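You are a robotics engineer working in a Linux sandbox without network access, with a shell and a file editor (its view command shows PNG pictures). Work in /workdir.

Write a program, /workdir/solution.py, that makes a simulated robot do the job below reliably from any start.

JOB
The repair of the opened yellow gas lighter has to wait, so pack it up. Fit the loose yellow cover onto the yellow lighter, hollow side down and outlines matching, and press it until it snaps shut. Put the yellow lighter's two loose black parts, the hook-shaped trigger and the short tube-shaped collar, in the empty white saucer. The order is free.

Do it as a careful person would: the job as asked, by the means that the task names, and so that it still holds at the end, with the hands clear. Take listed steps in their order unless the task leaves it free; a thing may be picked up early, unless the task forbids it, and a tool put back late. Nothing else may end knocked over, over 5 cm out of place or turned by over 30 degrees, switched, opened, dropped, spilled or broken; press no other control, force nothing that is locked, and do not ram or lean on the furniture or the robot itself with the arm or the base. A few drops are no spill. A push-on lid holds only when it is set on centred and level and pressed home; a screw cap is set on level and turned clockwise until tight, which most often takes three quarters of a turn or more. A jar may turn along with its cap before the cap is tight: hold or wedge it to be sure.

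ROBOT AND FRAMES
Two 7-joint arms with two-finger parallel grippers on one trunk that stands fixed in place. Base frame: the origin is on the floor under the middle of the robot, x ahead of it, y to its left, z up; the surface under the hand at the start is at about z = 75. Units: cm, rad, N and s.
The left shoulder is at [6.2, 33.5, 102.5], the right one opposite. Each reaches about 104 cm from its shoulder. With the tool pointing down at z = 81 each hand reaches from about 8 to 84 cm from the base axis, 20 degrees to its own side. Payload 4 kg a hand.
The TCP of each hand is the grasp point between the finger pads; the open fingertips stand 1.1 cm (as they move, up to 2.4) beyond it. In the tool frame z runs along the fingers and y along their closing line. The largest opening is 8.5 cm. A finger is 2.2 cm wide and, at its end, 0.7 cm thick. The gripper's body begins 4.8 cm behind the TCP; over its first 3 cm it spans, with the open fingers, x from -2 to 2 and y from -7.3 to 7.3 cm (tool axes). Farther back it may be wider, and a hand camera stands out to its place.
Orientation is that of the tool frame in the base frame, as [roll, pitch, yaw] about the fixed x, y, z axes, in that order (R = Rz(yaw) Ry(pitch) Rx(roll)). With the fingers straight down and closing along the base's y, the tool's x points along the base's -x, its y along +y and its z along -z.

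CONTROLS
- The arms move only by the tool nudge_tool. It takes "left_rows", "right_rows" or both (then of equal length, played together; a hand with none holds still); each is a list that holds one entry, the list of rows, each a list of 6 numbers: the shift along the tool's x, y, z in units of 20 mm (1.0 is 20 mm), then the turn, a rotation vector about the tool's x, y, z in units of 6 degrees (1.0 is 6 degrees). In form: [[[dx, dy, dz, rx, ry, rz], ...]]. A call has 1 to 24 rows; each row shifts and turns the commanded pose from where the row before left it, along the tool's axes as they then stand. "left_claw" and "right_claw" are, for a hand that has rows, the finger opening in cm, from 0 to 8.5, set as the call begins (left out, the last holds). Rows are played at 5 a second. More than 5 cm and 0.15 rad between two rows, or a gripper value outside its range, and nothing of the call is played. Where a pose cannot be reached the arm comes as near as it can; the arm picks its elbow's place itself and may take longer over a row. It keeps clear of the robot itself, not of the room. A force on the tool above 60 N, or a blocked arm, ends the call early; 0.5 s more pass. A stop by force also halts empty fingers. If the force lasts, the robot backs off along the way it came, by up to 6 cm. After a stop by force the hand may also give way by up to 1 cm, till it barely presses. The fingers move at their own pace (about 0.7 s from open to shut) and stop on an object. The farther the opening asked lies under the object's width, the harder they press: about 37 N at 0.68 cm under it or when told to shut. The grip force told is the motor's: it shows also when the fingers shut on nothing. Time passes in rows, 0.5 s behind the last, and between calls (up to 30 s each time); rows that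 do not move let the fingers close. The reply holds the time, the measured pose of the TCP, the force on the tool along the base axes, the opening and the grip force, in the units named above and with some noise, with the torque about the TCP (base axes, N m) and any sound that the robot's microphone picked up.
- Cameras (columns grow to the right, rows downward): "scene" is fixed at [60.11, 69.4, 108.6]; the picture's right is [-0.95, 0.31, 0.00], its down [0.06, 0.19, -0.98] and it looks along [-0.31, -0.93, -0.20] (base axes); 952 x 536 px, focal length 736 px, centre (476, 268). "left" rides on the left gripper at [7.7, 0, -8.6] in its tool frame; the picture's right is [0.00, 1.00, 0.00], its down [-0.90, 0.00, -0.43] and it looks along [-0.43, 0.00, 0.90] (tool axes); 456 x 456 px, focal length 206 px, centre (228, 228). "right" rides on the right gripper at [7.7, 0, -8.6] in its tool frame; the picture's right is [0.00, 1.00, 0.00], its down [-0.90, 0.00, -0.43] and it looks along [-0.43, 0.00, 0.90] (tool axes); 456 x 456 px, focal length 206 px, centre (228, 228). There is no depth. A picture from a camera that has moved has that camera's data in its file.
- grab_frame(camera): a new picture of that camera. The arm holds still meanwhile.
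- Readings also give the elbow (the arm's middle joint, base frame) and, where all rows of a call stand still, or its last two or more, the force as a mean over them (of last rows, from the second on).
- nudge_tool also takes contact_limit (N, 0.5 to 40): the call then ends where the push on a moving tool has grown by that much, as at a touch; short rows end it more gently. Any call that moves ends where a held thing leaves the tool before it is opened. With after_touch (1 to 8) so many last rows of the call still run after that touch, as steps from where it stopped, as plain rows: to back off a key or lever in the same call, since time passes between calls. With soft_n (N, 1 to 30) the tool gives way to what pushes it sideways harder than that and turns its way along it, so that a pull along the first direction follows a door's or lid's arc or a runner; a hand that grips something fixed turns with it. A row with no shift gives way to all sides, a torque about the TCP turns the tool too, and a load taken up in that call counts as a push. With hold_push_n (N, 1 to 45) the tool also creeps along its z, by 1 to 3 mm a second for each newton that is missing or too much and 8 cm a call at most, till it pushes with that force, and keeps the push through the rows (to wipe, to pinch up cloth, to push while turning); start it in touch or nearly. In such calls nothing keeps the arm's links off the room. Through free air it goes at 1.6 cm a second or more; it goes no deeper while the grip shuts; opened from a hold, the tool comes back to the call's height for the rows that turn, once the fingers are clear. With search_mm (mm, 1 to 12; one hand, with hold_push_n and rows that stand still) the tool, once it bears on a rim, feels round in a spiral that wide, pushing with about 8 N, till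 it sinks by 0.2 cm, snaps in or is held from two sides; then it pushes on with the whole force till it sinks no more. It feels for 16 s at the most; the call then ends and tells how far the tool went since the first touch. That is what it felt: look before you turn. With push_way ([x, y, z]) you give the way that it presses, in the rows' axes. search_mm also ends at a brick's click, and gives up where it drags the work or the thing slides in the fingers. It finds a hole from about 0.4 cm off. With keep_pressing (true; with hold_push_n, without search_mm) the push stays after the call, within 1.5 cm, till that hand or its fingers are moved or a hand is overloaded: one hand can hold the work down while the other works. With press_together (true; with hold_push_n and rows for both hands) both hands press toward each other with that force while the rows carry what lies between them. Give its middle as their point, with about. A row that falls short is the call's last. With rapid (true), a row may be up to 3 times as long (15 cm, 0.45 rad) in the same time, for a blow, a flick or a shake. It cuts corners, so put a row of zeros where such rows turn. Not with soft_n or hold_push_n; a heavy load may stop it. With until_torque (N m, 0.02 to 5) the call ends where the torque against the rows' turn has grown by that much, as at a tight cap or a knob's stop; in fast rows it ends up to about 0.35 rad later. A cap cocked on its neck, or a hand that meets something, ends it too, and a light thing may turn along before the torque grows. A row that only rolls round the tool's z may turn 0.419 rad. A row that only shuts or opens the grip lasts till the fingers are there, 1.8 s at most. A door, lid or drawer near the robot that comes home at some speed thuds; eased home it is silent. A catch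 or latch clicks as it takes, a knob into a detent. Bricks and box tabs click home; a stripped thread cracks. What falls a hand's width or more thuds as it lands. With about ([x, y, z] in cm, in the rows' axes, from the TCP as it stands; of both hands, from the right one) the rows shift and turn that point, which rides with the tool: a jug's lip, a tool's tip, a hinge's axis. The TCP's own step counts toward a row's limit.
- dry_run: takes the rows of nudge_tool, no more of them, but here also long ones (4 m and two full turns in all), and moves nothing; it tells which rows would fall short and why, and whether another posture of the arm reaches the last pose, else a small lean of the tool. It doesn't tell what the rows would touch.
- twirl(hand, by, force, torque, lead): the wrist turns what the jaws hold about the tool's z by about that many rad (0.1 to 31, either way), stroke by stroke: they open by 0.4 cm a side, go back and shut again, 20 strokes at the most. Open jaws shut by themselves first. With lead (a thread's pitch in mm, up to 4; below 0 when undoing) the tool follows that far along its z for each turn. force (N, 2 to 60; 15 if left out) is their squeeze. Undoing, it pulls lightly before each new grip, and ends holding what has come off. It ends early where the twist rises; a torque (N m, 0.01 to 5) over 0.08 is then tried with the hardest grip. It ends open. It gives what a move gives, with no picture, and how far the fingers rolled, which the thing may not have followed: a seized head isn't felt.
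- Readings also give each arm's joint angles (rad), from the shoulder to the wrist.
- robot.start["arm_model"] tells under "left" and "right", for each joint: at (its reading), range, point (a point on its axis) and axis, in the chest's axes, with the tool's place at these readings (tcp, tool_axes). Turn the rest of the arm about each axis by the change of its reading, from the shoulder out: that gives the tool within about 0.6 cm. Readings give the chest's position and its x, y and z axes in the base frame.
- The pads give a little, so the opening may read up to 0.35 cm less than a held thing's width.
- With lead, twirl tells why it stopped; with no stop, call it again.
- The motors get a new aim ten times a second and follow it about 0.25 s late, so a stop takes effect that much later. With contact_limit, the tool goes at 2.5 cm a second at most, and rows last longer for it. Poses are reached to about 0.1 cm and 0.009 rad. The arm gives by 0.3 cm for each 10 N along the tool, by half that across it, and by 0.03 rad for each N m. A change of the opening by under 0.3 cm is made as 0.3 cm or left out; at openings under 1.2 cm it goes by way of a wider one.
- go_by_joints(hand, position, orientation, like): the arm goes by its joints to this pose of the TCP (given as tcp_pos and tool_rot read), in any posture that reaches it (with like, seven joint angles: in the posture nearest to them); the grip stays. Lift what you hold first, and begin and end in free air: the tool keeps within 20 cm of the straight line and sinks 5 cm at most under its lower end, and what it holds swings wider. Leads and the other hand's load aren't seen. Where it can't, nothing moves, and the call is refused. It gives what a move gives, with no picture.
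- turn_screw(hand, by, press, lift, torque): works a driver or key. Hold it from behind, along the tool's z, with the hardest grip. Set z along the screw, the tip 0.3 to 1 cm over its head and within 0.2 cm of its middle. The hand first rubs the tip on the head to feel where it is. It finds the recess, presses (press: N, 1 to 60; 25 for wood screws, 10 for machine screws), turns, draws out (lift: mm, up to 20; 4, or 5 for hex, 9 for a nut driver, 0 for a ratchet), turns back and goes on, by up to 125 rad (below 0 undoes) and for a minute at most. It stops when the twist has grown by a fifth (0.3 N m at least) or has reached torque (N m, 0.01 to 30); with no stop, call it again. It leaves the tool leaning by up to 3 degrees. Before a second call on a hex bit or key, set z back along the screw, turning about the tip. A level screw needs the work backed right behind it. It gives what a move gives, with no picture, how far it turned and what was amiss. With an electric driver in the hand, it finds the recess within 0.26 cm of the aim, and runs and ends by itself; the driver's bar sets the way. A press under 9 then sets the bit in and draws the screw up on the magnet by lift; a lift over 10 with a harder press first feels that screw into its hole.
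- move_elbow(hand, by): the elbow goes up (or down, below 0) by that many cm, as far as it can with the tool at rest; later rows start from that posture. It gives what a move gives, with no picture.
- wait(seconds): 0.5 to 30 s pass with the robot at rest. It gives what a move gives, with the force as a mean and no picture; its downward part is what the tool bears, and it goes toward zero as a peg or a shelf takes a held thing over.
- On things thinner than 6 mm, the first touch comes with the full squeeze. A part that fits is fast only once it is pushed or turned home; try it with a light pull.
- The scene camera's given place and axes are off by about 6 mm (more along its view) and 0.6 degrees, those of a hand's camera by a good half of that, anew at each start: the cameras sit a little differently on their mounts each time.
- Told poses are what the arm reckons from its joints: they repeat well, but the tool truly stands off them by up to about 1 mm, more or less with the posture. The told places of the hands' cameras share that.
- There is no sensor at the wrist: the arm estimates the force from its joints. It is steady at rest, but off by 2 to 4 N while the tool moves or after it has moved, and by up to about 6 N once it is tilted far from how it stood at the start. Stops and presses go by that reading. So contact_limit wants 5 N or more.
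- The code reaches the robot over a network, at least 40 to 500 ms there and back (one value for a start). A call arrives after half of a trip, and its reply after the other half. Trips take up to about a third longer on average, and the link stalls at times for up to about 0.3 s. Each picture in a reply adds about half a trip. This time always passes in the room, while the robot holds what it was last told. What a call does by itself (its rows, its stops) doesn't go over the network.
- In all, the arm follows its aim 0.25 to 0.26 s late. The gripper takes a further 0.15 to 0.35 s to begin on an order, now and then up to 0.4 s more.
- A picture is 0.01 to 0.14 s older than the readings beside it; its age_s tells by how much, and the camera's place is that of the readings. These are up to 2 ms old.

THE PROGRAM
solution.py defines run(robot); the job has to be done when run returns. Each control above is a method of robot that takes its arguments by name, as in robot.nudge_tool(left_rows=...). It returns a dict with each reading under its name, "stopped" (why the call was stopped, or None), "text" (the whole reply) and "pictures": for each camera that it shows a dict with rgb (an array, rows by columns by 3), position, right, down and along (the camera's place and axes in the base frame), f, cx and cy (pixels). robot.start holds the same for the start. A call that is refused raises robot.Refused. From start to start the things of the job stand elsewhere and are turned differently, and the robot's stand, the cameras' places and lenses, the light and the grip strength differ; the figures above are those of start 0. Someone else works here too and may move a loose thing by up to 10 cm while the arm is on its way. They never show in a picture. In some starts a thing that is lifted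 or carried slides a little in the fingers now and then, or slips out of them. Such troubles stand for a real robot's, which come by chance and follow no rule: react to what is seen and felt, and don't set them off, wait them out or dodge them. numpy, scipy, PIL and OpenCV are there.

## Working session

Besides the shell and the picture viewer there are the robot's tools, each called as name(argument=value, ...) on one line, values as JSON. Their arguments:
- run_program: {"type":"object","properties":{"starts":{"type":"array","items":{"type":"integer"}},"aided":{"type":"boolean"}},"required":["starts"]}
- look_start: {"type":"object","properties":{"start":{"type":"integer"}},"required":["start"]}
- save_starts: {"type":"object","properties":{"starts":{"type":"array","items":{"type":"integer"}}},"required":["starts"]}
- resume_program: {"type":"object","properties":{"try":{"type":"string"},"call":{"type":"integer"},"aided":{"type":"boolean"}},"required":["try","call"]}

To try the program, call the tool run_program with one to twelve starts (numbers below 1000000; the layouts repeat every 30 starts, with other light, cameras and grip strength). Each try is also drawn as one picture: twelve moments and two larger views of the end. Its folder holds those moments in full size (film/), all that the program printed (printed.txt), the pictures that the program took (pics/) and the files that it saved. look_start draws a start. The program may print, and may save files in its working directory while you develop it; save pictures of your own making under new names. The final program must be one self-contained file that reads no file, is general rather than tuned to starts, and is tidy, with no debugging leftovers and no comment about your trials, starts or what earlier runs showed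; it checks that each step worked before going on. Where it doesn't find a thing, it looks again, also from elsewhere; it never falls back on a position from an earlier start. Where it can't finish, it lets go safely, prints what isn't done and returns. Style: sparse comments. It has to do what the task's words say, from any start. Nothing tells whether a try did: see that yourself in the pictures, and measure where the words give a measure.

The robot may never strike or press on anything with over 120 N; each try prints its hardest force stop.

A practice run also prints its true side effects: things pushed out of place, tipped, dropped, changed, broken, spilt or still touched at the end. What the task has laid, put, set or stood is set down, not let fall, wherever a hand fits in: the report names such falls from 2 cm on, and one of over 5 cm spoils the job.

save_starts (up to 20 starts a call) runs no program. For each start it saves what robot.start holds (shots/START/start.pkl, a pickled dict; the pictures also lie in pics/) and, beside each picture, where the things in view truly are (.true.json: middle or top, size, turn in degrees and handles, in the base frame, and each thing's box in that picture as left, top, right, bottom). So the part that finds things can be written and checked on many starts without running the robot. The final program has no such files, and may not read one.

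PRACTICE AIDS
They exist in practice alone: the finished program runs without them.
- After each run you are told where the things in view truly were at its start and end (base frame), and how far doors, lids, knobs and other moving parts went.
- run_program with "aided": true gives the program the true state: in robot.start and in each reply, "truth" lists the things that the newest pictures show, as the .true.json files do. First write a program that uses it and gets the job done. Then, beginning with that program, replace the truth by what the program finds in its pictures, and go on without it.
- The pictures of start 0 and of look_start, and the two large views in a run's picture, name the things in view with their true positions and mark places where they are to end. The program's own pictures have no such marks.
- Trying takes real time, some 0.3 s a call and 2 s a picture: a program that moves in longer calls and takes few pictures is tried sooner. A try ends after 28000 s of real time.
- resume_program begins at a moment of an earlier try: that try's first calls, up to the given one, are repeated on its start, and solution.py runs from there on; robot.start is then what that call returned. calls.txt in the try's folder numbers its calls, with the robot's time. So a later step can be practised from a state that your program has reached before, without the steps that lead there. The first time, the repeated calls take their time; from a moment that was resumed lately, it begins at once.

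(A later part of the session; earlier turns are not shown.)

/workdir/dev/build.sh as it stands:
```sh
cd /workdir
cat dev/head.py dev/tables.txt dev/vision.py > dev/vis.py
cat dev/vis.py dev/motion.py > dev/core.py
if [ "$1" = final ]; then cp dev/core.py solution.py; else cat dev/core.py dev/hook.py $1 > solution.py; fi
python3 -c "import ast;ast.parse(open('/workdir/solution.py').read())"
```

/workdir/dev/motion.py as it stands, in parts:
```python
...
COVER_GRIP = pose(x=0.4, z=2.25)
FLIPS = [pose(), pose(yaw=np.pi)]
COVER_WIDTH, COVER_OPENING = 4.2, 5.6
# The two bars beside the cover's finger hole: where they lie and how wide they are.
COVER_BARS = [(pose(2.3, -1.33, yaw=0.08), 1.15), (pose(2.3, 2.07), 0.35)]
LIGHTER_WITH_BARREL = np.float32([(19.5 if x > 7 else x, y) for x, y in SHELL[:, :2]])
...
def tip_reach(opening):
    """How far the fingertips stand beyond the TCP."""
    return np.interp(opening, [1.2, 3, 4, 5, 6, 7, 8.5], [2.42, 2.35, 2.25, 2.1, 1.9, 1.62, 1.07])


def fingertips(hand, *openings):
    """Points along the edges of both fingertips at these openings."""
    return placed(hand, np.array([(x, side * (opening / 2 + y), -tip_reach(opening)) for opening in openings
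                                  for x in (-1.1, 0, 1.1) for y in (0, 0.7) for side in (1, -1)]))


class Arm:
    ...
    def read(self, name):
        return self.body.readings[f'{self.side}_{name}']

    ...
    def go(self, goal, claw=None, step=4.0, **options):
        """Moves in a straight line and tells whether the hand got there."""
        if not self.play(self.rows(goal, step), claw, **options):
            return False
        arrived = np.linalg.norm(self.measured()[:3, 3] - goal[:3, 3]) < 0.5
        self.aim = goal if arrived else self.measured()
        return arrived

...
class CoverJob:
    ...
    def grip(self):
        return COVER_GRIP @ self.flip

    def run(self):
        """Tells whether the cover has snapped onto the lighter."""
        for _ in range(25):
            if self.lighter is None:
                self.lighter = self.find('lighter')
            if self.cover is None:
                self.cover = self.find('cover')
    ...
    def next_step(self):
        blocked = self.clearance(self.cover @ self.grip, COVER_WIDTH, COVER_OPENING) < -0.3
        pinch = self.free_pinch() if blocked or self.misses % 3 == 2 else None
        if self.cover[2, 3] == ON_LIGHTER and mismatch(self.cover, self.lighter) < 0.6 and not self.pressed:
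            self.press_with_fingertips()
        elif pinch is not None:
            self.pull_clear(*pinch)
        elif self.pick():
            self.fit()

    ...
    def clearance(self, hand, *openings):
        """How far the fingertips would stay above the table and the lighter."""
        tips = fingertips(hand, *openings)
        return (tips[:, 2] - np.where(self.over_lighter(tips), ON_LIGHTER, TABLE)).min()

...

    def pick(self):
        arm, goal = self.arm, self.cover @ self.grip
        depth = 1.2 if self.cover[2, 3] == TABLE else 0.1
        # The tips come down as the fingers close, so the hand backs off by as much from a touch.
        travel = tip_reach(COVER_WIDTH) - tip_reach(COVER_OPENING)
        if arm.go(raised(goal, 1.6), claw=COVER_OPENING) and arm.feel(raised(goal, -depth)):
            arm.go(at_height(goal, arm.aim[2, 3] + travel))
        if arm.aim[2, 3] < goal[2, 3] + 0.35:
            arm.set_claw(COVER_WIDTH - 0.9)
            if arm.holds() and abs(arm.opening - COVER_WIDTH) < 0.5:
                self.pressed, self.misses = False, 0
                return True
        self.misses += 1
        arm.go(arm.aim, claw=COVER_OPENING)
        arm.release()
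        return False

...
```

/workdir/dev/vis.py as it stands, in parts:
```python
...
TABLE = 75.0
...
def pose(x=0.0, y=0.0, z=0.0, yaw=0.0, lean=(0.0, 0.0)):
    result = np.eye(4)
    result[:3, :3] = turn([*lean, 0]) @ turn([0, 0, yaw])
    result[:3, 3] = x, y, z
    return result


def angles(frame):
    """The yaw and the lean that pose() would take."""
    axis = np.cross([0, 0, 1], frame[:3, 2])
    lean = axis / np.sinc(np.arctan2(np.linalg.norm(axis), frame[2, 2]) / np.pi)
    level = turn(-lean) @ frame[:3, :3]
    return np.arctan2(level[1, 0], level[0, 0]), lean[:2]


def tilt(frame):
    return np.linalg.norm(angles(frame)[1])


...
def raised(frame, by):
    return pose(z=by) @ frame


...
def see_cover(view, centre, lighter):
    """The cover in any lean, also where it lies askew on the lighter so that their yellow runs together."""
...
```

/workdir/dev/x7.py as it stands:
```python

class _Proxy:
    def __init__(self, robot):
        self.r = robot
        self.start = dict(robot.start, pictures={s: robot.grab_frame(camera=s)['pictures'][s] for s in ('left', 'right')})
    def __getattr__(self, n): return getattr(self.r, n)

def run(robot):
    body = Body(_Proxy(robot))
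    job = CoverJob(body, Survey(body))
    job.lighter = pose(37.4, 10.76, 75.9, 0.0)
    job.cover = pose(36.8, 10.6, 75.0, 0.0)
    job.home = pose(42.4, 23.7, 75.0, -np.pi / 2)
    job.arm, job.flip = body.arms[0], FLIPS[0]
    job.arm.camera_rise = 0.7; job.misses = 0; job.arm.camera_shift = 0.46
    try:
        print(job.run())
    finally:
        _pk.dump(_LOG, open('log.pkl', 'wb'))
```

```bash
cd /workdir && sed 's/ J\[.*E\[[^]]*\]//' runs/040_start431/trace.txt | grep -v '^see_shells' | cut -c1-230 | head -16; echo ...;  sed 's/ J\[.*E\[[^]]*\]//' runs/040_start431/trace.txt | grep -E '^(held_cover|lower_cover|check|pick|pull)' | cut -c1-160
```

```text
go (left <37.20 10.60 82.50 y0.0 l0.0,0.0> 8.50)  -> True t115 z82.48 o8.53 g0 F[0.6, -0.5, -0.5]   
look 0 <37.22 10.59 82.45 y0.3 l0.1,0.0>
see_cover (#0 [36.8 10.6] <37.40 10.76 75.90 y0.0 l0.0,0.0>)  -> <36.76 10.50 76.16 y0.5 l-22.7,-1.5> 
take_sighting ( <36.76 10.50 76.16 y0.5 l-22.7,-1.5>)  -> None | left  rise0.70 shift0.46
clearance ( <37.11 11.38 78.24 y0.5 l-22.7,-1.5> 4.20 5.60)  -> -0.94 | left  rise0.70 shift0.46
clearance ( <39.05 9.47 79.15 y4.7 l0.0,0.0> 1.15 2.25)  -> 0.68 | left  rise0.70 shift0.46
clearance ( <39.05 12.61 77.83 y0.5 l0.0,0.0> 0.35 1.45)  -> -0.64 | left  rise0.70 shift0.46
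go (left <39.05 9.47 81.15 y4.7 l0.0,0.0>) {'claw': '2.25'} -> True t118 z81.09 o2.28 g0 F[0.4, 0.1, -0.8]   
go (left <39.05 9.47 79.00 y4.7 l0.0,0.0>) {'step': '0.12', 'contact_limit': '5.00'} -> True t123 z78.96 o2.28 g0 F[0.0, -1.2, 2.9]   lig[43.1, 8.3, 75.7]/-9.0/0 cov[36.7, 10.6, 76.2]/1.0/19
set_claw (left 0)  -> None t125 z79.40 o0.71 g31 F[0.0, 0.3, 8.3]   lig[43.2, 8.4, 75.7]/-10.0/0 cov[36.8, 10.4, 77.6]/3.0/25
go (left <39.05 9.47 80.30 y4.7 l0.0,0.0>) {'step': '1'} -> True t126 z80.31 o0.76 g30 F[0.7, 0.5, -1.1]   
go (left <41.07 21.40 80.30 y-85.4 l0.0,0.0>) {'step': '3'} -> False t130 z80.28 o0.00 g25 F[-0.3, -0.5, 0.6] the held thing left the tool; th  
set_claw (left 1.20)  -> None t132 z80.28 o1.20 g0 F[-0.4, -0.4, 0.7]   
go (left <41.13 21.42 82.50 y-85.8 l-0.1,0.0>)  -> True t133 z82.54 o1.20 g0 F[0.3, -0.6, 0.1]   
pull_clear ( <39.05 9.47 79.15 y4.7 l0.0,0.0> <2.30 -1.33 2.42 y4.6 l0.0,0.0> 1.15)  -> None | left  rise0.70 shift0.46
go (left <42.47 23.31 82.50 y-90.4 l0.0,0.0> 8.50)  -> True t134 z82.49 o8.53 g0 F[0.2, 0.7, 0.4]   
...
pull_clear ( <39.05 9.47 79.15 y4.7 l0.0,0.0> <2.30 -1.33 2.42 y4.6 l0.0,0.0> 1.15)  -> None | left  rise0.70 shift0.46
pick ()  -> True | left  rise0.65 shift0.46
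held_cover ( #3)  -> <-0.40 -0.04 -2.19 y-0.2 l0.1,0.1> | left  rise0.65 shift0.46
held_cover ( #4)  -> <-0.41 0.00 -2.23 y-0.1 l0.0,0.2> | left  rise0.65 shift0.50
lower_cover ( <-0.41 0.00 -2.23 y-0.1 l0.0,0.2>)  -> True | left  rise0.65 shift0.50
check ()  -> True | left  rise0.65 shift0.50
```

```bash
cd /workdir && python3 - <<'EOF'
p='dev/motion.py'; s=open(p).read()
def rep(a,b):
    global s
    assert s.count(a)==1,a
    s=s.replace(a,b)
rep("""        blocked = self.clearance(self.cover @ self.grip, COVER_WIDTH, COVER_OPENING) < -0.3
""","""        # A cover that leans steeply has one edge on the table and the other above the lighter, both free.
        blocked = tilt(self.cover) < 0.25 and self.clearance(self.cover @ self.grip, COVER_WIDTH, COVER_OPENING) < -0.3
""")
rep("""        travel = tip_reach(COVER_WIDTH) - tip_reach(COVER_OPENING)
""","""        travel = max(tip_reach(COVER_WIDTH) - tip_reach(COVER_OPENING) - 0.7 * tilt(goal), 0)
""")
open(p,'w').write(s)
EOF
sh dev/build.sh dev/x7.py; cat > dev/tr.sh <<'EOF'
for d in "$@"; do echo "== $d"; sed 's/ J\[.*E\[[^]]*\]//' $d/trace.txt | grep -E '^(see_cover|held_cover|lower_cover|check|pick|pull|press|set_claw|go.*(contact_limit|False))' | cut -c1-220 | head -${N:-14}; done
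EOF
```

```text
(no output)
```

resume_program(try="036_start431", call=59, aided=true)

```text
start 431: the program ran to its end; ended at 211 s after 54 calls; force stops 0; side effects: none; picture: runs/041_start431/film.png
truly, at the start (base frame, cm): gas lighter middle [43.1, 10.5, 75.7], turned 0.0 degrees; lighter trigger middle [36.3, -3.8, 75.4], turned -167.0 degrees; parts saucer middle [42.0, -27.3, 76.0], turned 22.0 degrees; lighter collar middle [74.0, -1.6, 75.9], turned -174.0 degrees; lighter cover middle [42.5, 23.7, 75.5], turned -90.0 degrees; ignition wire middle [40.5, 10.8, 76.1]; gas hose middle [39.8, 10.5, 75.6]; yellow lighter igniter button middle [37.7, 11.1, 75.9], slid to -0.0 (shut 0.0, open 0.4); yellow lighter gas lever middle [36.6, 10.1, 76.1], slid to -0.0 (shut 0.0, open 0.4); yellow lighter flame lever middle [35.7, 8.8, 75.9], turned to 0.0 degrees (shut -14.0, open 14.0); tape roll middle [67.2, 34.5, 76.3], turned -70.0 degrees; tweezers middle [60.5, 47.6, 75.4], turned -8.0 degrees; small screwdriver middle [67.5, -0.7, 75.8], turned 51.0 degrees; tweezer arm middle [60.0, 48.1, 75.4], turned to -0.0 degrees (shut 0.0, open 4.0); nozzle insulator middle [63.7, 4.5, 75.4], turned -62.0 degrees; lace mat middle [70.0, 10.0, 75.0], its own corners [[57.6, 27.3, 75.0], [57.6, -7.4, 75.0], [82.4, -7.4, 75.0], [82.4, 27.3, 75.0]], 100% lying open
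truly, at the end (base frame, cm): gas lighter middle [43.0, 7.3, 75.7], turned -14.0 degrees; lighter trigger middle [36.3, -3.8, 75.4], turned -167.0 degrees; parts saucer middle [42.0, -27.3, 76.0], turned 22.0 degrees; lighter collar middle [74.0, -1.6, 75.9], turned -174.0 degrees; lighter cover middle [37.6, 8.7, 76.4], turned -14.0 degrees; gas hose middle [39.8, 8.1, 75.6]; ignition wire middle [40.6, 8.2, 76.0]; nozzle insulator middle [63.7, 4.5, 75.4], turned -62.0 degrees; small screwdriver middle [67.5, -0.7, 75.8], turned 51.0 degrees; lace mat middle [70.0, 10.0, 75.0], its own corners [[57.6, 27.3, 75.0], [57.6, -7.4, 75.0], [82.4, -7.4, 75.0], [82.4, 27.3, 75.0]], 100% lying open; tape roll middle [67.2, 34.5, 76.3], turned -70.0 degrees
truly, parts that move: yellow lighter igniter button slides from 0 (shut) to 4 (open) mm: -0 at the start, -0 to -0 on the way, -0 at the end; yellow lighter gas lever slides from 0 (shut) to 4 (open) mm: -0 at the start, -0 to -0 on the way, -0 at the end; yellow lighter flame lever turns from -14 (shut) to 14 (open) degrees: 0 at the start, 0 to 0 on the way, 0 at the end; tweezer arm turns from 0 (shut) to 4 (open) degrees: -0 at the start, -0 to -0 on the way, -0 at the end
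True
```

resume_program(try="036_start431", call=50, aided=true)

```text
start 431: the program ran to its end; ended at 305 s after 119 calls; force stops 1, the hardest at 60 N; side effects: none; picture: runs/042_start431/film.png
truly, at the start (base frame, cm): gas lighter middle [43.1, 10.5, 75.7], turned 0.0 degrees; lighter trigger middle [36.3, -3.8, 75.4], turned -167.0 degrees; parts saucer middle [42.0, -27.3, 76.0], turned 22.0 degrees; lighter collar middle [74.0, -1.6, 75.9], turned -174.0 degrees; lighter cover middle [42.5, 23.7, 75.5], turned -90.0 degrees; ignition wire middle [40.5, 10.8, 76.1]; gas hose middle [39.8, 10.5, 75.6]; yellow lighter igniter button middle [37.7, 11.1, 75.9], slid to -0.0 (shut 0.0, open 0.4); yellow lighter gas lever middle [36.6, 10.1, 76.1], slid to -0.0 (shut 0.0, open 0.4); yellow lighter flame lever middle [35.7, 8.8, 75.9], turned to 0.0 degrees (shut -14.0, open 14.0); tape roll middle [67.2, 34.5, 76.3], turned -70.0 degrees; tweezers middle [60.5, 47.6, 75.4], turned -8.0 degrees; small screwdriver middle [67.5, -0.7, 75.8], turned 51.0 degrees; tweezer arm middle [60.0, 48.1, 75.4], turned to -0.0 degrees (shut 0.0, open 4.0); nozzle insulator middle [63.7, 4.5, 75.4], turned -62.0 degrees; lace mat middle [70.0, 10.0, 75.0], its own corners [[57.6, 27.3, 75.0], [57.6, -7.4, 75.0], [82.4, -7.4, 75.0], [82.4, 27.3, 75.0]], 100% lying open
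truly, at the end (base frame, cm): gas lighter middle [44.0, 8.7, 75.7], turned -21.0 degrees; lighter trigger middle [36.3, -3.8, 75.4], turned -167.0 degrees; parts saucer middle [42.0, -27.3, 76.0], turned 22.0 degrees; lighter collar middle [74.0, -1.6, 75.9], turned -174.0 degrees; lighter cover middle [38.7, 10.7, 76.4], turned -21.0 degrees; gas hose middle [40.9, 9.9, 75.6]; ignition wire middle [41.7, 10.0, 76.0]; nozzle insulator middle [63.7, 4.5, 75.4], turned -62.0 degrees; small screwdriver middle [67.5, -0.7, 75.8], turned 51.0 degrees; lace mat middle [70.0, 10.0, 75.0], its own corners [[57.6, 27.3, 75.0], [57.6, -7.4, 75.0], [82.4, -7.4, 75.0], [82.4, 27.3, 75.0]], 100% lying open; tape roll middle [67.2, 34.5, 76.3], turned -70.0 degrees; tweezers middle [60.5, 47.6, 75.4], turned -8.0 degrees; tweezer arm middle [60.0, 48.1, 75.4], turned to -0.0 degrees (shut 0.0, open 4.0)
truly, parts that move: yellow lighter igniter button slides from 0 (shut) to 4 (open) mm: -0 at the start, -0 to -0 on the way, -0 at the end; yellow lighter gas lever slides from 0 (shut) to 4 (open) mm: -0 at the start, -0 to -0 on the way, -0 at the end; yellow lighter flame lever turns from -14 (shut) to 14 (open) degrees: 0 at the start, 0 to 0 on the way, 0 at the end; tweezer arm turns from 0 (shut) to 4 (open) degrees: -0 at the start, -0 to -0 on the way, -0 at the end
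True
```

resume_program(try="036_start431", call=85, aided=true)

```text
start 431: the program ran to its end; ended at 234 s after 38 calls; force stops 0; side effects: none; picture: runs/043_start431/film.png
truly, at the start (base frame, cm): gas lighter middle [43.1, 10.5, 75.7], turned 0.0 degrees; lighter trigger middle [36.3, -3.8, 75.4], turned -167.0 degrees; parts saucer middle [42.0, -27.3, 76.0], turned 22.0 degrees; lighter collar middle [74.0, -1.6, 75.9], turned -174.0 degrees; lighter cover middle [42.5, 23.7, 75.5], turned -90.0 degrees; ignition wire middle [40.5, 10.8, 76.1]; gas hose middle [39.8, 10.5, 75.6]; yellow lighter igniter button middle [37.7, 11.1, 75.9], slid to -0.0 (shut 0.0, open 0.4); yellow lighter gas lever middle [36.6, 10.1, 76.1], slid to -0.0 (shut 0.0, open 0.4); yellow lighter flame lever middle [35.7, 8.8, 75.9], turned to 0.0 degrees (shut -14.0, open 14.0); tape roll middle [67.2, 34.5, 76.3], turned -70.0 degrees; tweezers middle [60.5, 47.6, 75.4], turned -8.0 degrees; small screwdriver middle [67.5, -0.7, 75.8], turned 51.0 degrees; tweezer arm middle [60.0, 48.1, 75.4], turned to -0.0 degrees (shut 0.0, open 4.0); nozzle insulator middle [63.7, 4.5, 75.4], turned -62.0 degrees; lace mat middle [70.0, 10.0, 75.0], its own corners [[57.6, 27.3, 75.0], [57.6, -7.4, 75.0], [82.4, -7.4, 75.0], [82.4, 27.3, 75.0]], 100% lying open
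truly, at the end (base frame, cm): gas lighter middle [43.1, 7.4, 75.7], turned -11.0 degrees; lighter trigger middle [36.3, -3.8, 75.4], turned -167.0 degrees; parts saucer middle [42.0, -27.3, 76.0], turned 22.0 degrees; lighter collar middle [74.0, -1.6, 75.9], turned -174.0 degrees; lighter cover middle [37.6, 8.5, 76.4], turned -11.0 degrees; gas hose middle [39.8, 8.1, 75.6]; ignition wire middle [40.6, 8.2, 76.0]; nozzle insulator middle [63.7, 4.5, 75.4], turned -62.0 degrees; small screwdriver middle [67.5, -0.7, 75.8], turned 51.0 degrees; lace mat middle [70.0, 10.0, 75.0], its own corners [[57.6, 27.3, 75.0], [57.6, -7.4, 75.0], [82.4, -7.4, 75.0], [82.4, 27.3, 75.0]], 100% lying open; tape roll middle [67.2, 34.5, 76.3], turned -70.0 degrees
truly, parts that move: yellow lighter igniter button slides from 0 (shut) to 4 (open) mm: -0 at the start, -0 to -0 on the way, -0 at the end; yellow lighter gas lever slides from 0 (shut) to 4 (open) mm: -0 at the start, -0 to -0 on the way, -0 at the end; yellow lighter flame lever turns from -14 (shut) to 14 (open) degrees: 0 at the start, 0 to 0 on the way, 0 at the end; tweezer arm turns from 0 (shut) to 4 (open) degrees: -0 at the start, -0 to -0 on the way, -0 at the end
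True
```

```bash
cd /workdir && N=12 sh dev/tr.sh runs/041_* runs/042_* runs/043_*
```

```text
== runs/041_start431
see_cover (#0 [36.8 10.6] <37.40 10.76 75.90 y0.0 l0.0,0.0>)  -> <36.76 10.48 76.16 y0.5 l-22.3,-1.3> 
go (left <37.11 11.34 78.15 y0.5 l-22.3,-1.3>) {'step': '0.12', 'contact_limit': '5.00'} -> True t122 z78.25 o5.64 g0 F[-0.2, 0.8, 0.9]   lig[43.1, 8.3, 75.7]/-9.0/0 cov[36.7, 10.6, 76.2]/1.0/19
set_claw (left 3.30)  -> None t126 z78.55 o3.44 g11 F[-1.2, 1.0, 5.9] the held thing left the tool; th  lig[42.9, 7.4, 75.8]/-14.0/0 cov[36.8, 10.3, 76.2]/-4.0/19
set_claw (left 6.80)  -> None t130 z78.77 o6.80 g0 F[-0.3, -0.1, -0.3]   lig[42.9, 7.4, 75.7]/-14.0/0 cov[36.7, 10.8, 76.2]/-6.0/22
pick ()  -> False | left  rise0.70 shift0.46
see_cover (#1 [36.76 10.48] <37.40 10.76 75.90 y0.0 l0.0,0.0>)  -> <36.64 10.70 75.85 y-5.9 l-21.1,1.3> 
go (left <37.09 11.47 77.85 y-5.9 l-21.1,1.3>) {'step': '0.12', 'contact_limit': '5.00'} -> False t139 z78.04 o5.60 g0 F[0.6, 0.1, 1.7] the force on the tool changed by  lig[42.9, 7.4, 75.7]/-14.0/0 cov[36.7, 10.8, 76.2]
set_claw (left 3.30)  -> None t142 z78.09 o4.16 g30 F[-0.3, -0.6, 4.7]   lig[42.9, 7.4, 75.7]/-14.0/0 cov[36.7, 10.7, 76.2]/-6.0/22
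pick ()  -> True | left  rise0.70 shift0.46
go (left <33.80 17.26 80.30 y0.0 l0.0,0.0>) {'step': '3'} -> False t145 z80.24 o0.00 g21 F[-0.5, -0.4, -0.4] the held thing left the tool; th  
set_claw (left 1.20)  -> None t147 z80.22 o1.20 g0 F[0.0, 0.3, -1.2]   
see_cover (#2 [34.11 15.63] <37.40 10.76 75.90 y0.0 l0.0,0.0>)  -> <35.95 14.58 75.02 y-1.2 l0.8,0.1> 
== runs/042_start431
see_cover (#0 [36.8 10.6] <37.40 10.76 75.90 y0.0 l0.0,0.0>)  -> <36.64 11.56 76.03 y2.8 l-23.8,-2.9> 
go (left <36.93 12.48 78.00 y2.8 l-23.8,-2.9>) {'step': '0.12', 'contact_limit': '5.00'} -> False t105 z78.17 o5.60 g0 F[0.2, 1.5, 2.5] the force on the tool changed by  lig[43.2, 8.9, 75.7]/-8.0/0 cov[36.6, 11.7, 76.2]/
set_claw (left 3.30)  -> None t109 z78.55 o3.44 g16 F[1.0, 2.5, 10.6]   lig[43.1, 8.9, 75.8]/-8.0/0 cov[36.6, 11.4, 76.2]/-1.0/22
go (left <36.93 12.48 78.17 y2.8 l-23.8,-2.9>) {'claw': '5.60'} -> False t112 z78.67 o5.60 g0 F[-0.1, -0.1, 0.7]   lig[43.2, 8.7, 75.7]/-10.0/0 cov[36.6, 11.6, 76.2]/-2.0/22
set_claw (left 6.80)  -> None t114 z78.67 o6.80 g0 F[0.0, -0.1, 0.7]   lig[43.2, 8.7, 75.7]/-10.0/0 cov[36.6, 11.6, 76.2]/-2.0/22
go (left <37.10 12.55 82.50 y2.6 l-24.0,-3.6>)  -> False t115 z82.00 o6.80 g0 F[1.3, 0.1, -0.2]   
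pick ()  -> False | left  rise0.70 shift0.46
see_cover (#1 [36.64 11.56] <37.40 10.76 75.90 y0.0 l0.0,0.0>)  -> <36.55 11.52 76.01 y-2.0 l-23.5,-1.1> 
go (left <36.91 12.41 77.99 y-2.0 l-23.5,-1.1>) {'step': '0.12', 'contact_limit': '5.00'} -> False t124 z78.14 o5.56 g0 F[0.6, -0.6, 1.7] the force on the tool changed by  lig[43.2, 8.7, 75.7]/-10.0/0 cov[36.6, 11.6, 76.
set_claw (left 3.30)  -> None t126 z78.58 o3.40 g3 F[0.2, 2.6, 4.4] the force on the tool passed its  lig[43.1, 8.3, 75.8]/-13.0/0 cov[36.6, 11.4, 76.2]/-5.0/22
set_claw (left 6.80)  -> None t130 z78.62 o6.80 g0 F[1.0, -0.4, -0.6]   lig[43.2, 8.1, 75.7]/-13.0/0 cov[36.6, 11.0, 76.2]/-3.0/21
pick ()  -> False | left  rise0.70 shift0.46
== runs/043_start431
see_cover (#0 [36.8 10.6] <37.40 10.76 75.90 y0.0 l0.0,0.0>)  -> <36.67 9.84 75.88 y-0.3 l-18.7,1.6> 
go (left <37.14 10.56 77.90 y-0.3 l-18.7,1.6>) {'step': '0.12', 'contact_limit': '5.00'} -> True t177 z77.94 o5.60 g0 F[-0.1, 0.6, 4.5]   lig[43.0, 7.6, 75.7]/-10.0/0 cov[36.7, 9.9, 76.2]/0.0/18
set_claw (left 3.30)  -> None t180 z77.93 o4.20 g26 F[-0.1, 0.4, 2.2]   lig[43.0, 7.5, 75.7]/-11.0/0 cov[36.7, 10.0, 76.2]/-1.0/18
pick ()  -> True | left  rise0.70 shift0.46
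go (left <37.14 10.56 80.30 y-0.3 l-18.7,1.6>) {'claw': '0', 'step': '1'} -> False t181 z80.30 o3.28 g0 F[0.5, 0.3, -0.1] the held thing left the tool; th  
set_claw (left 4.48)  -> None t184 z80.26 o4.48 g0 F[0.3, -0.3, -0.8]   
see_cover (#1 [36.68  9.97] <37.40 10.76 75.90 y0.0 l0.0,0.0>)  -> <36.69 9.74 76.02 y0.4 l-14.6,2.1> 
go (left <37.17 10.32 78.08 y0.4 l-14.6,2.1>) {'step': '0.12', 'contact_limit': '5.00'} -> True t193 z78.03 o5.60 g0 F[-0.9, 0.2, 0.7]   lig[43.0, 7.5, 75.7]/-11.0/0 cov[36.7, 9.8, 76.4]/1.0/14
set_claw (left 3.30)  -> None t195 z78.05 o4.20 g26 F[-0.9, 0.0, 1.0]   lig[43.0, 7.5, 75.7]/-11.0/0 cov[36.7, 9.8, 76.4]/0.0/14
pick ()  -> True | left  rise0.70 shift0.46
set_claw (left 5.40)  -> None t199 z80.28 o5.40 g0 F[0.5, 1.2, -0.1]   
see_cover (#2 [36.69  9.74] <37.40 10.76 75.90 y0.0 l0.0,0.0>)  -> <36.66 9.44 75.95 y-0.9 l-4.7,0.4> 
```

```bash
cd /workdir && python3 - <<'EOF'
p='dev/motion.py'; s=open(p).read()
def rep(a,b):
    global s
    assert s.count(a)==1,a
    s=s.replace(a,b)
rep("""COVER_WIDTH, COVER_OPENING = 4.2, 5.6
""","""COVER_WIDTH, COVER_OPENING = 4.2, 5.6
GRIP_LEAN = 0.21
""")
rep("""        # A cover that leans steeply has one edge on the table and the other above the lighter, both free.
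        blocked = tilt(self.cover) < 0.25 and self.clearance(self.cover @ self.grip, COVER_WIDTH, COVER_OPENING) < -0.3
""","""        blocked = not self.steep and self.clearance(self.cover @ self.grip, COVER_WIDTH, COVER_OPENING) < -0.3
""")
rep("""        return COVER_GRIP @ self.flip

""","""        return COVER_GRIP @ self.flip

    @property
    def steep(self):
        \"\"\"The cover leans from the table up onto the lighter, which leaves both its edges free.\"\"\"
        return tilt(self.cover) > 0.27

""")
rep("""    def pick(self):
        arm, goal = self.arm, self.cover @ self.grip
        depth = 1.2 if self.cover[2, 3] == TABLE else 0.1
""","""    def grip_pose(self):
        if not self.steep:
            return self.cover @ self.grip
        # Leaning as far as the cover does, the lower finger would meet the table above the cover's edge.
        yaw, lean = angles(self.cover)
        hand = pose(*self.cover[:3, 3], yaw, GRIP_LEAN * lean / tilt(self.cover)) @ self.grip
        return raised(hand, TABLE - fingertips(hand, COVER_WIDTH)[:, 2].min())

    def pick(self):
        arm, goal = self.arm, self.grip_pose()
        depth = 1.2 if self.cover[2, 3] == TABLE or self.steep else 0.1
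""")
rep("""        travel = max(tip_reach(COVER_WIDTH) - tip_reach(COVER_OPENING) - 0.7 * tilt(goal), 0)
""","""        travel = tip_reach(COVER_WIDTH) - tip_reach(COVER_OPENING) - 0.7 * tilt(goal)
""")
open(p,'w').write(s)
EOF
sh dev/build.sh dev/x7.py
```

```text
(no output)
```

resume_program(try="036_start431", call=59, aided=true)

```text
start 431: the program ran to its end; ended at 158 s after 29 calls; force stops 0; side effects: none; picture: runs/044_start431/film.png
truly, at the start (base frame, cm): gas lighter middle [43.1, 10.5, 75.7], turned 0.0 degrees; lighter trigger middle [36.3, -3.8, 75.4], turned -167.0 degrees; parts saucer middle [42.0, -27.3, 76.0], turned 22.0 degrees; lighter collar middle [74.0, -1.6, 75.9], turned -174.0 degrees; lighter cover middle [42.5, 23.7, 75.5], turned -90.0 degrees; ignition wire middle [40.5, 10.8, 76.1]; gas hose middle [39.8, 10.5, 75.6]; yellow lighter igniter button middle [37.7, 11.1, 75.9], slid to -0.0 (shut 0.0, open 0.4); yellow lighter gas lever middle [36.6, 10.1, 76.1], slid to -0.0 (shut 0.0, open 0.4); yellow lighter flame lever middle [35.7, 8.8, 75.9], turned to 0.0 degrees (shut -14.0, open 14.0); tape roll middle [67.2, 34.5, 76.3], turned -70.0 degrees; tweezers middle [60.5, 47.6, 75.4], turned -8.0 degrees; small screwdriver middle [67.5, -0.7, 75.8], turned 51.0 degrees; tweezer arm middle [60.0, 48.1, 75.4], turned to -0.0 degrees (shut 0.0, open 4.0); nozzle insulator middle [63.7, 4.5, 75.4], turned -62.0 degrees; lace mat middle [70.0, 10.0, 75.0], its own corners [[57.6, 27.3, 75.0], [57.6, -7.4, 75.0], [82.4, -7.4, 75.0], [82.4, 27.3, 75.0]], 100% lying open
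truly, at the end (base frame, cm): gas lighter middle [43.3, 8.2, 75.7], turned -10.0 degrees; lighter trigger middle [36.3, -3.8, 75.4], turned -167.0 degrees; parts saucer middle [42.0, -27.3, 76.0], turned 22.0 degrees; lighter collar middle [74.0, -1.6, 75.9], turned -174.0 degrees; lighter cover middle [37.7, 9.3, 76.4], turned -11.0 degrees; gas hose middle [40.0, 8.8, 75.6]; ignition wire middle [40.8, 9.0, 76.0]; nozzle insulator middle [63.7, 4.5, 75.4], turned -62.0 degrees; small screwdriver middle [67.5, -0.7, 75.8], turned 51.0 degrees; lace mat middle [70.0, 10.0, 75.0], its own corners [[57.6, 27.3, 75.0], [57.6, -7.4, 75.0], [82.4, -7.4, 75.0], [82.4, 27.3, 75.0]], 100% lying open; tape roll middle [67.2, 34.5, 76.3], turned -70.0 degrees; tweezers middle [60.5, 47.6, 75.4], turned -8.0 degrees
truly, parts that move: yellow lighter igniter button slides from 0 (shut) to 4 (open) mm: -0 at the start, -0 to -0 on the way, -0 at the end; yellow lighter gas lever slides from 0 (shut) to 4 (open) mm: -0 at the start, -0 to -0 on the way, -0 at the end; yellow lighter flame lever turns from -14 (shut) to 14 (open) degrees: 0 at the start, 0 to 0 on the way, 0 at the end; tweezer arm turns from 0 (shut) to 4 (open) degrees: -0 at the start, -0 to -0 on the way, -0 at the end
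True
```

resume_program(try="036_start431", call=50, aided=true)

```text
start 431: the program ran to its end; ended at 170 s after 46 calls; force stops 0; side effects: none; picture: runs/045_start431/film.png
truly, at the start (base frame, cm): gas lighter middle [43.1, 10.5, 75.7], turned 0.0 degrees; lighter trigger middle [36.3, -3.8, 75.4], turned -167.0 degrees; parts saucer middle [42.0, -27.3, 76.0], turned 22.0 degrees; lighter collar middle [74.0, -1.6, 75.9], turned -174.0 degrees; lighter cover middle [42.5, 23.7, 75.5], turned -90.0 degrees; ignition wire middle [40.5, 10.8, 76.1]; gas hose middle [39.8, 10.5, 75.6]; yellow lighter igniter button middle [37.7, 11.1, 75.9], slid to -0.0 (shut 0.0, open 0.4); yellow lighter gas lever middle [36.6, 10.1, 76.1], slid to -0.0 (shut 0.0, open 0.4); yellow lighter flame lever middle [35.7, 8.8, 75.9], turned to 0.0 degrees (shut -14.0, open 14.0); tape roll middle [67.2, 34.5, 76.3], turned -70.0 degrees; tweezers middle [60.5, 47.6, 75.4], turned -8.0 degrees; small screwdriver middle [67.5, -0.7, 75.8], turned 51.0 degrees; tweezer arm middle [60.0, 48.1, 75.4], turned to -0.0 degrees (shut 0.0, open 4.0); nozzle insulator middle [63.7, 4.5, 75.4], turned -62.0 degrees; lace mat middle [70.0, 10.0, 75.0], its own corners [[57.6, 27.3, 75.0], [57.6, -7.4, 75.0], [82.4, -7.4, 75.0], [82.4, 27.3, 75.0]], 100% lying open
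truly, at the end (base frame, cm): gas lighter middle [43.3, 9.5, 75.7], turned -9.0 degrees; lighter trigger middle [36.3, -3.8, 75.4], turned -167.0 degrees; parts saucer middle [42.0, -27.3, 76.0], turned 22.0 degrees; lighter collar middle [74.0, -1.6, 75.9], turned -174.0 degrees; lighter cover middle [37.7, 10.3, 76.4], turned -9.0 degrees; gas hose middle [40.0, 10.0, 75.6]; ignition wire middle [40.7, 10.2, 76.0]; nozzle insulator middle [63.7, 4.5, 75.4], turned -62.0 degrees; small screwdriver middle [67.5, -0.7, 75.8], turned 51.0 degrees; lace mat middle [70.0, 10.0, 75.0], its own corners [[57.6, 27.3, 75.0], [57.6, -7.4, 75.0], [82.4, -7.4, 75.0], [82.4, 27.3, 75.0]], 100% lying open; tape roll middle [67.2, 34.5, 76.3], turned -70.0 degrees; tweezers middle [60.5, 47.6, 75.4], turned -8.0 degrees; tweezer arm middle [60.0, 48.1, 75.4], turned to -0.0 degrees (shut 0.0, open 4.0)
truly, parts that move: yellow lighter igniter button slides from 0 (shut) to 4 (open) mm: -0 at the start, -0 to -0 on the way, -0 at the end; yellow lighter gas lever slides from 0 (shut) to 4 (open) mm: -0 at the start, -0 to -0 on the way, -0 at the end; yellow lighter flame lever turns from -14 (shut) to 14 (open) degrees: 0 at the start, 0 to 0 on the way, 0 at the end; tweezer arm turns from 0 (shut) to 4 (open) degrees: -0 at the start, -0 to -0 on the way, -0 at the end
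True
```

resume_program(try="036_start431", call=85, aided=true)

```text
start 431: the program ran to its end; ended at 241 s after 45 calls; force stops 0; side effects: none; picture: runs/046_start431/film.png
truly, at the start (base frame, cm): gas lighter middle [43.1, 10.5, 75.7], turned 0.0 degrees; lighter trigger middle [36.3, -3.8, 75.4], turned -167.0 degrees; parts saucer middle [42.0, -27.3, 76.0], turned 22.0 degrees; lighter collar middle [74.0, -1.6, 75.9], turned -174.0 degrees; lighter cover middle [42.5, 23.7, 75.5], turned -90.0 degrees; ignition wire middle [40.5, 10.8, 76.1]; gas hose middle [39.8, 10.5, 75.6]; yellow lighter igniter button middle [37.7, 11.1, 75.9], slid to -0.0 (shut 0.0, open 0.4); yellow lighter gas lever middle [36.6, 10.1, 76.1], slid to -0.0 (shut 0.0, open 0.4); yellow lighter flame lever middle [35.7, 8.8, 75.9], turned to 0.0 degrees (shut -14.0, open 14.0); tape roll middle [67.2, 34.5, 76.3], turned -70.0 degrees; tweezers middle [60.5, 47.6, 75.4], turned -8.0 degrees; small screwdriver middle [67.5, -0.7, 75.8], turned 51.0 degrees; tweezer arm middle [60.0, 48.1, 75.4], turned to -0.0 degrees (shut 0.0, open 4.0); nozzle insulator middle [63.7, 4.5, 75.4], turned -62.0 degrees; lace mat middle [70.0, 10.0, 75.0], its own corners [[57.6, 27.3, 75.0], [57.6, -7.4, 75.0], [82.4, -7.4, 75.0], [82.4, 27.3, 75.0]], 100% lying open
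truly, at the end (base frame, cm): gas lighter middle [43.3, 8.6, 75.7], turned -8.0 degrees; lighter trigger middle [36.3, -3.8, 75.4], turned -167.0 degrees; parts saucer middle [42.0, -27.3, 76.0], turned 22.0 degrees; lighter collar middle [74.0, -1.6, 75.9], turned -174.0 degrees; lighter cover middle [37.7, 9.4, 76.4], turned -8.0 degrees; gas hose middle [39.9, 9.0, 75.6]; ignition wire middle [40.7, 9.3, 76.0]; nozzle insulator middle [63.7, 4.5, 75.4], turned -62.0 degrees; small screwdriver middle [67.5, -0.7, 75.8], turned 51.0 degrees; lace mat middle [70.0, 10.0, 75.0], its own corners [[57.6, 27.3, 75.0], [57.6, -7.4, 75.0], [82.4, -7.4, 75.0], [82.4, 27.3, 75.0]], 100% lying open; tape roll middle [67.2, 34.5, 76.3], turned -70.0 degrees; tweezers middle [60.5, 47.6, 75.4], turned -8.0 degrees
truly, parts that move: yellow lighter igniter button slides from 0 (shut) to 4 (open) mm: -0 at the start, -0 to -0 on the way, -0 at the end; yellow lighter gas lever slides from 0 (shut) to 4 (open) mm: -0 at the start, -0 to -0 on the way, -0 at the end; yellow lighter flame lever turns from -14 (shut) to 14 (open) degrees: 0 at the start, 0 to 0 on the way, 0 at the end; tweezer arm turns from 0 (shut) to 4 (open) degrees: -0 at the start, -0 to -0 on the way, -0 at the end
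True
```

```bash
cd /workdir && N=9 sh dev/tr.sh runs/044_* runs/045_* runs/046_*
```

```text
== runs/044_start431
see_cover (#0 [36.8 10.6] <37.40 10.76 75.90 y0.0 l0.0,0.0>)  -> <36.76 10.50 76.15 y0.5 l-22.4,-1.4> 
go (left <37.13 10.97 76.57 y0.3 l-12.0,-0.8>) {'step': '0.12', 'contact_limit': '5.00'} -> False t122 z77.61 o5.64 g0 F[0.1, 0.0, 1.0] the force on the tool changed by  lig[43.1, 8.3, 75.7]/-9.0/0 cov[36.7, 10.6, 76.2]/
set_claw (left 3.30)  -> None t126 z77.89 o4.20 g30 F[0.7, -0.9, 5.2]   lig[43.1, 8.2, 75.7]/-11.0/0 cov[36.8, 10.5, 76.5]/-1.0/15
pick ()  -> True | left  rise0.70 shift0.46
held_cover ( #1)  -> <-0.45 -0.03 -1.82 y-1.1 l-0.1,1.3> | left  rise0.70 shift0.46
held_cover ( #2)  -> <-0.45 -0.00 -1.83 y-1.0 l-0.0,1.3> | left  rise0.70 shift0.49
go (left <37.97 9.29 77.28 y-10.3 l-0.3,-1.3>) {'step': '0.08', 'contact_limit': '5.00'} -> False t139 z78.08 o4.20 g30 F[0.0, -0.7, 1.3] the force on the tool changed by  lig[43.3, 8.2, 75.7]/-11.0/1 cov[37.7, 9.3, 76.6
lower_cover ( <-0.45 0.01 -1.83 y-1.0 l-0.0,1.3>)  -> True | left  rise0.70 shift0.50
go (left <38.08 9.28 76.58 y-10.2 l0.2,-1.1>) {'step': '0.10', 'contact_limit': '22'} -> False t142 z78.05 o4.20 g30 F[0.2, 0.1, 3.6] the force on the tool changed by  lig[43.3, 8.2, 75.8]/-10.0/1 cov[37.7, 9.2, 76.6]/-1
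== runs/045_start431
see_cover (#0 [36.8 10.6] <37.40 10.76 75.90 y0.0 l0.0,0.0>)  -> <36.63 11.56 76.02 y2.8 l-23.6,-3.0> 
go (left <36.97 12.04 76.57 y2.5 l-11.9,-1.5>) {'step': '0.12', 'contact_limit': '5.00'} -> False t105 z77.62 o5.60 g0 F[0.7, -0.4, 0.5] the force on the tool changed by  lig[43.2, 8.9, 75.7]/-8.0/0 cov[36.6, 11.6, 76.2]
set_claw (left 3.30)  -> None t108 z78.08 o4.07 g30 F[-1.1, -2.1, 7.5]   lig[43.2, 9.2, 75.7]/-8.0/0 cov[36.6, 11.6, 76.3]/1.0/24
pick ()  -> True | left  rise0.70 shift0.46
set_claw (left 3.96)  -> None t112 z80.32 o4.00 g0 F[0.9, 0.6, -0.5]   
see_cover (#1 [36.63 11.56] <37.40 10.76 75.90 y0.0 l0.0,0.0>)  -> <36.70 12.49 75.91 y9.0 l-21.7,-4.4> 
see_cover (#2 [36.7  12.49] <37.40 10.76 75.90 y0.0 l0.0,0.0>)  -> <36.65 12.47 75.77 y9.0 l-20.7,-3.2> 
go (left <36.97 12.99 76.56 y9.0 l-11.9,-1.8>) {'step': '0.12', 'contact_limit': '5.00'} -> False t125 z77.61 o5.64 g0 F[1.5, 1.4, 1.1] the force on the tool changed by  lig[43.2, 9.2, 75.7]/-8.0/0 cov[36.7, 12.6, 76.2]/
set_claw (left 3.30)  -> None t128 z78.05 o4.12 g29 F[-1.2, -3.0, 7.5]   lig[43.2, 9.6, 75.7]/-9.0/0 cov[36.7, 12.5, 76.2]/6.0/22
== runs/046_start431
see_cover (#0 [36.8 10.6] <37.40 10.76 75.90 y0.0 l0.0,0.0>)  -> <36.69 9.85 75.92 y-0.3 l-18.9,1.4> 
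go (left <37.12 10.32 76.57 y-0.2 l-12.0,0.9>) {'step': '0.12', 'contact_limit': '5.00'} -> False t178 z77.62 o5.60 g0 F[1.8, 0.4, 1.8] the force on the tool changed by  lig[43.0, 7.6, 75.7]/-10.0/0 cov[36.7, 9.9, 76.2]/
set_claw (left 3.30)  -> None t181 z77.91 o4.20 g25 F[0.8, 0.4, 3.4]   lig[43.1, 7.5, 75.7]/-11.0/0 cov[36.8, 9.9, 76.3]/-1.0/18
pick ()  -> True | left  rise0.70 shift0.46
go (left <33.80 4.26 80.30 y0.0 l0.0,0.0>) {'step': '3'} -> False t184 z80.27 o3.28 g0 F[1.5, 0.7, 0.1] the held thing left the tool; th  
set_claw (left 4.48)  -> None t187 z80.26 o4.48 g0 F[1.5, 0.6, 0.1]   
see_cover (#1 [33.49  4.3 ] <37.40 10.76 75.90 y0.0 l0.0,0.0>)  -> <34.12 3.12 75.04 y-7.6 l2.4,-0.5> 
see_cover (#2 [34.12  3.12] <37.40 10.76 75.90 y0.0 l0.0,0.0>)  -> <34.08 3.18 74.92 y-7.8 l0.6,0.4> 
go (left <34.47 3.12 76.05 y-7.8 l0.0,0.0>) {'step': '0.12', 'contact_limit': '5.00'} -> False t198 z77.30 o5.60 g0 F[-0.4, -0.1, 0.3] the force on the tool changed by  lig[43.2, 8.5, 75.7]/-8.0/0 cov[34.1, 3.1, 75.5]/-7
```

```bash
cd /workdir && for d in runs/044_* runs/045_* runs/046_*; do echo == $d; sed 's/ J\[.*E\[[^]]*\]//' $d/trace.txt | grep -E '^(see_cover|held_cover|lower_cover|check|pick|pull|press|set_claw \(left (3.30|0)\)|go.*(left the tool|snap))' | sed 's/see_cover.*->/see/; s/| left.*//' | cut -c1-170 | tail -n +4; done
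```

```text
== runs/044_start431
held_cover ( #1)  -> <-0.45 -0.03 -1.82 y-1.1 l-0.1,1.3> 
held_cover ( #2)  -> <-0.45 -0.00 -1.83 y-1.0 l-0.0,1.3> 
lower_cover ( <-0.45 0.01 -1.83 y-1.0 l-0.0,1.3>)  -> True 
see <37.71 9.38 76.31 y-10.8 l-6.1,-1.2> 
go (left <36.85 9.14 77.00 y-10.8 l0.0,0.0>) {'step': '0.15', 'contact_limit': '30'} -> False t155 z79.17 o0.00 g21 F[-0.3, -0.4, 2.3] the force on the tool changed by sn
press_with_fingertips ()  -> None 
check ()  -> True 
== runs/045_start431
see <36.70 12.49 75.91 y9.0 l-21.7,-4.4> 
see <36.65 12.47 75.77 y9.0 l-20.7,-3.2> 
set_claw (left 3.30)  -> None t128 z78.05 o4.12 g29 F[-1.2, -3.0, 7.5]   lig[43.2, 9.6, 75.7]/-9.0/0 cov[36.7, 12.5, 76.2]/6.0/22
pick ()  -> True 
held_cover ( #3)  -> <-0.52 0.14 -2.82 y-1.3 l-0.1,2.2> 
go (left <35.02 17.25 80.30 y-8.8 l0.0,0.0>) {'step': '3'} -> False t134 z80.25 o2.67 g0 F[-1.1, 0.1, -0.3] the held thing left the tool; th  
see <34.26 18.17 74.99 y-1.5 l-1.2,-0.3> 
see <34.26 18.12 75.00 y-1.5 l-0.6,-0.2> 
set_claw (left 3.30)  -> None t151 z77.24 o4.20 g30 F[-0.8, 0.0, -0.1]   lig[43.2, 9.6, 75.7]/-9.0/0 cov[34.2, 18.1, 75.5]/-3.0/0
pick ()  -> True 
held_cover ( #6)  -> <-0.40 -0.13 -2.20 y-2.1 l0.0,0.8> 
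lower_cover ( <-0.40 0.02 -2.20 y-2.1 l0.0,0.8>)  -> True 
go (left <38.01 10.37 76.77 y-6.9 l-0.3,-0.7>) {'step': '0.10', 'contact_limit': '22'} -> False t165 z78.13 o4.20 g31 F[-0.1, -0.5, 1.1] the force on the tool changed by 
check ()  -> True 
== runs/046_start431
go (left <33.80 4.26 80.30 y0.0 l0.0,0.0>) {'step': '3'} -> False t184 z80.27 o3.28 g0 F[1.5, 0.7, 0.1] the held thing left the tool; th  
see <34.12 3.12 75.04 y-7.6 l2.4,-0.5> 
see <34.08 3.18 74.92 y-7.8 l0.6,0.4> 
set_claw (left 3.30)  -> None t201 z78.15 o3.12 g6 F[-1.2, 0.3, 11.1]   lig[43.2, 8.5, 75.7]/-8.0/0 cov[34.2, 3.1, 75.5]/-9.0/0
pick ()  -> False 
see <34.12 3.40 74.99 y-8.7 l0.5,0.3> 
set_claw (left 3.30)  -> None t219 z77.23 o4.20 g30 F[0.0, 0.0, -1.2]   lig[43.2, 8.5, 75.7]/-8.0/0 cov[34.2, 3.3, 75.5]/-8.0/0
pick ()  -> True 
held_cover ( #4)  -> <-0.34 -0.05 -2.09 y-0.2 l-0.0,0.4> 
held_cover ( #5)  -> <-0.33 -0.00 -2.08 y-0.1 l-0.0,0.4> 
lower_cover ( <-0.33 0.00 -2.08 y-0.1 l-0.0,0.4>)  -> True 
go (left <37.95 9.44 76.78 y-8.7 l0.1,-0.1>) {'step': '0.10', 'contact_limit': '22'} -> False t236 z78.12 o4.20 g30 F[0.5, 0.4, 1.9] the force on the tool changed by snap
check ()  -> True 
```

```bash
cd /workdir && sed -i 's/^GRIP_LEAN = 0.21/GRIP_LEAN = 0.26/' dev/motion.py && sh dev/build.sh dev/x7.py && cat > dev/tr.sh <<'EOF'
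for d in "$@"; do echo == $d; sed 's/ J\[.*E\[[^]]*\]//' $d/trace.txt | grep -E '^(see_cover|held_cover|lower_cover|check|pick|pull|press|set_claw \(left (3.30|0)\)|go.*(left the tool|snap))' | sed 's/see_cover.*->/see/; s/| left.*//' | cut -c1-170 | head -${N:-14}; done
EOF
```

```text
(no output)
```

resume_program(try="036_start431", call=59, aided=true)

```text
start 431: the program ran to its end; ended at 148 s after 23 calls; force stops 0; side effects: none; picture: runs/047_start431/film.png
truly, at the start (base frame, cm): gas lighter middle [43.1, 10.5, 75.7], turned 0.0 degrees; lighter trigger middle [36.3, -3.8, 75.4], turned -167.0 degrees; parts saucer middle [42.0, -27.3, 76.0], turned 22.0 degrees; lighter collar middle [74.0, -1.6, 75.9], turned -174.0 degrees; lighter cover middle [42.5, 23.7, 75.5], turned -90.0 degrees; ignition wire middle [40.5, 10.8, 76.1]; gas hose middle [39.8, 10.5, 75.6]; yellow lighter igniter button middle [37.7, 11.1, 75.9], slid to -0.0 (shut 0.0, open 0.4); yellow lighter gas lever middle [36.6, 10.1, 76.1], slid to -0.0 (shut 0.0, open 0.4); yellow lighter flame lever middle [35.7, 8.8, 75.9], turned to 0.0 degrees (shut -14.0, open 14.0); tape roll middle [67.2, 34.5, 76.3], turned -70.0 degrees; tweezers middle [60.5, 47.6, 75.4], turned -8.0 degrees; small screwdriver middle [67.5, -0.7, 75.8], turned 51.0 degrees; tweezer arm middle [60.0, 48.1, 75.4], turned to -0.0 degrees (shut 0.0, open 4.0); nozzle insulator middle [63.7, 4.5, 75.4], turned -62.0 degrees; lace mat middle [70.0, 10.0, 75.0], its own corners [[57.6, 27.3, 75.0], [57.6, -7.4, 75.0], [82.4, -7.4, 75.0], [82.4, 27.3, 75.0]], 100% lying open
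truly, at the end (base frame, cm): gas lighter middle [43.0, 8.2, 75.7], turned -10.0 degrees; lighter trigger middle [36.3, -3.8, 75.4], turned -167.0 degrees; parts saucer middle [42.0, -27.3, 76.0], turned 22.0 degrees; lighter collar middle [74.0, -1.6, 75.9], turned -174.0 degrees; lighter cover middle [37.4, 9.2, 76.4], turned -10.0 degrees; gas hose middle [39.7, 8.8, 75.6]; ignition wire middle [40.5, 9.0, 76.0]; nozzle insulator middle [63.7, 4.5, 75.4], turned -62.0 degrees; small screwdriver middle [67.5, -0.7, 75.8], turned 51.0 degrees; lace mat middle [70.0, 10.0, 75.0], its own corners [[57.6, 27.3, 75.0], [57.6, -7.4, 75.0], [82.4, -7.4, 75.0], [82.4, 27.3, 75.0]], 100% lying open; tape roll middle [67.2, 34.5, 76.3], turned -70.0 degrees; tweezers middle [60.5, 47.6, 75.4], turned -8.0 degrees
truly, parts that move: yellow lighter igniter button slides from 0 (shut) to 4 (open) mm: -0 at the start, -0 to -0 on the way, -0 at the end; yellow lighter gas lever slides from 0 (shut) to 4 (open) mm: -0 at the start, -0 to -0 on the way, -0 at the end; yellow lighter flame lever turns from -14 (shut) to 14 (open) degrees: 0 at the start, 0 to 0 on the way, 0 at the end; tweezer arm turns from 0 (shut) to 4 (open) degrees: -0 at the start, -0 to -0 on the way, -0 at the end
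True
```

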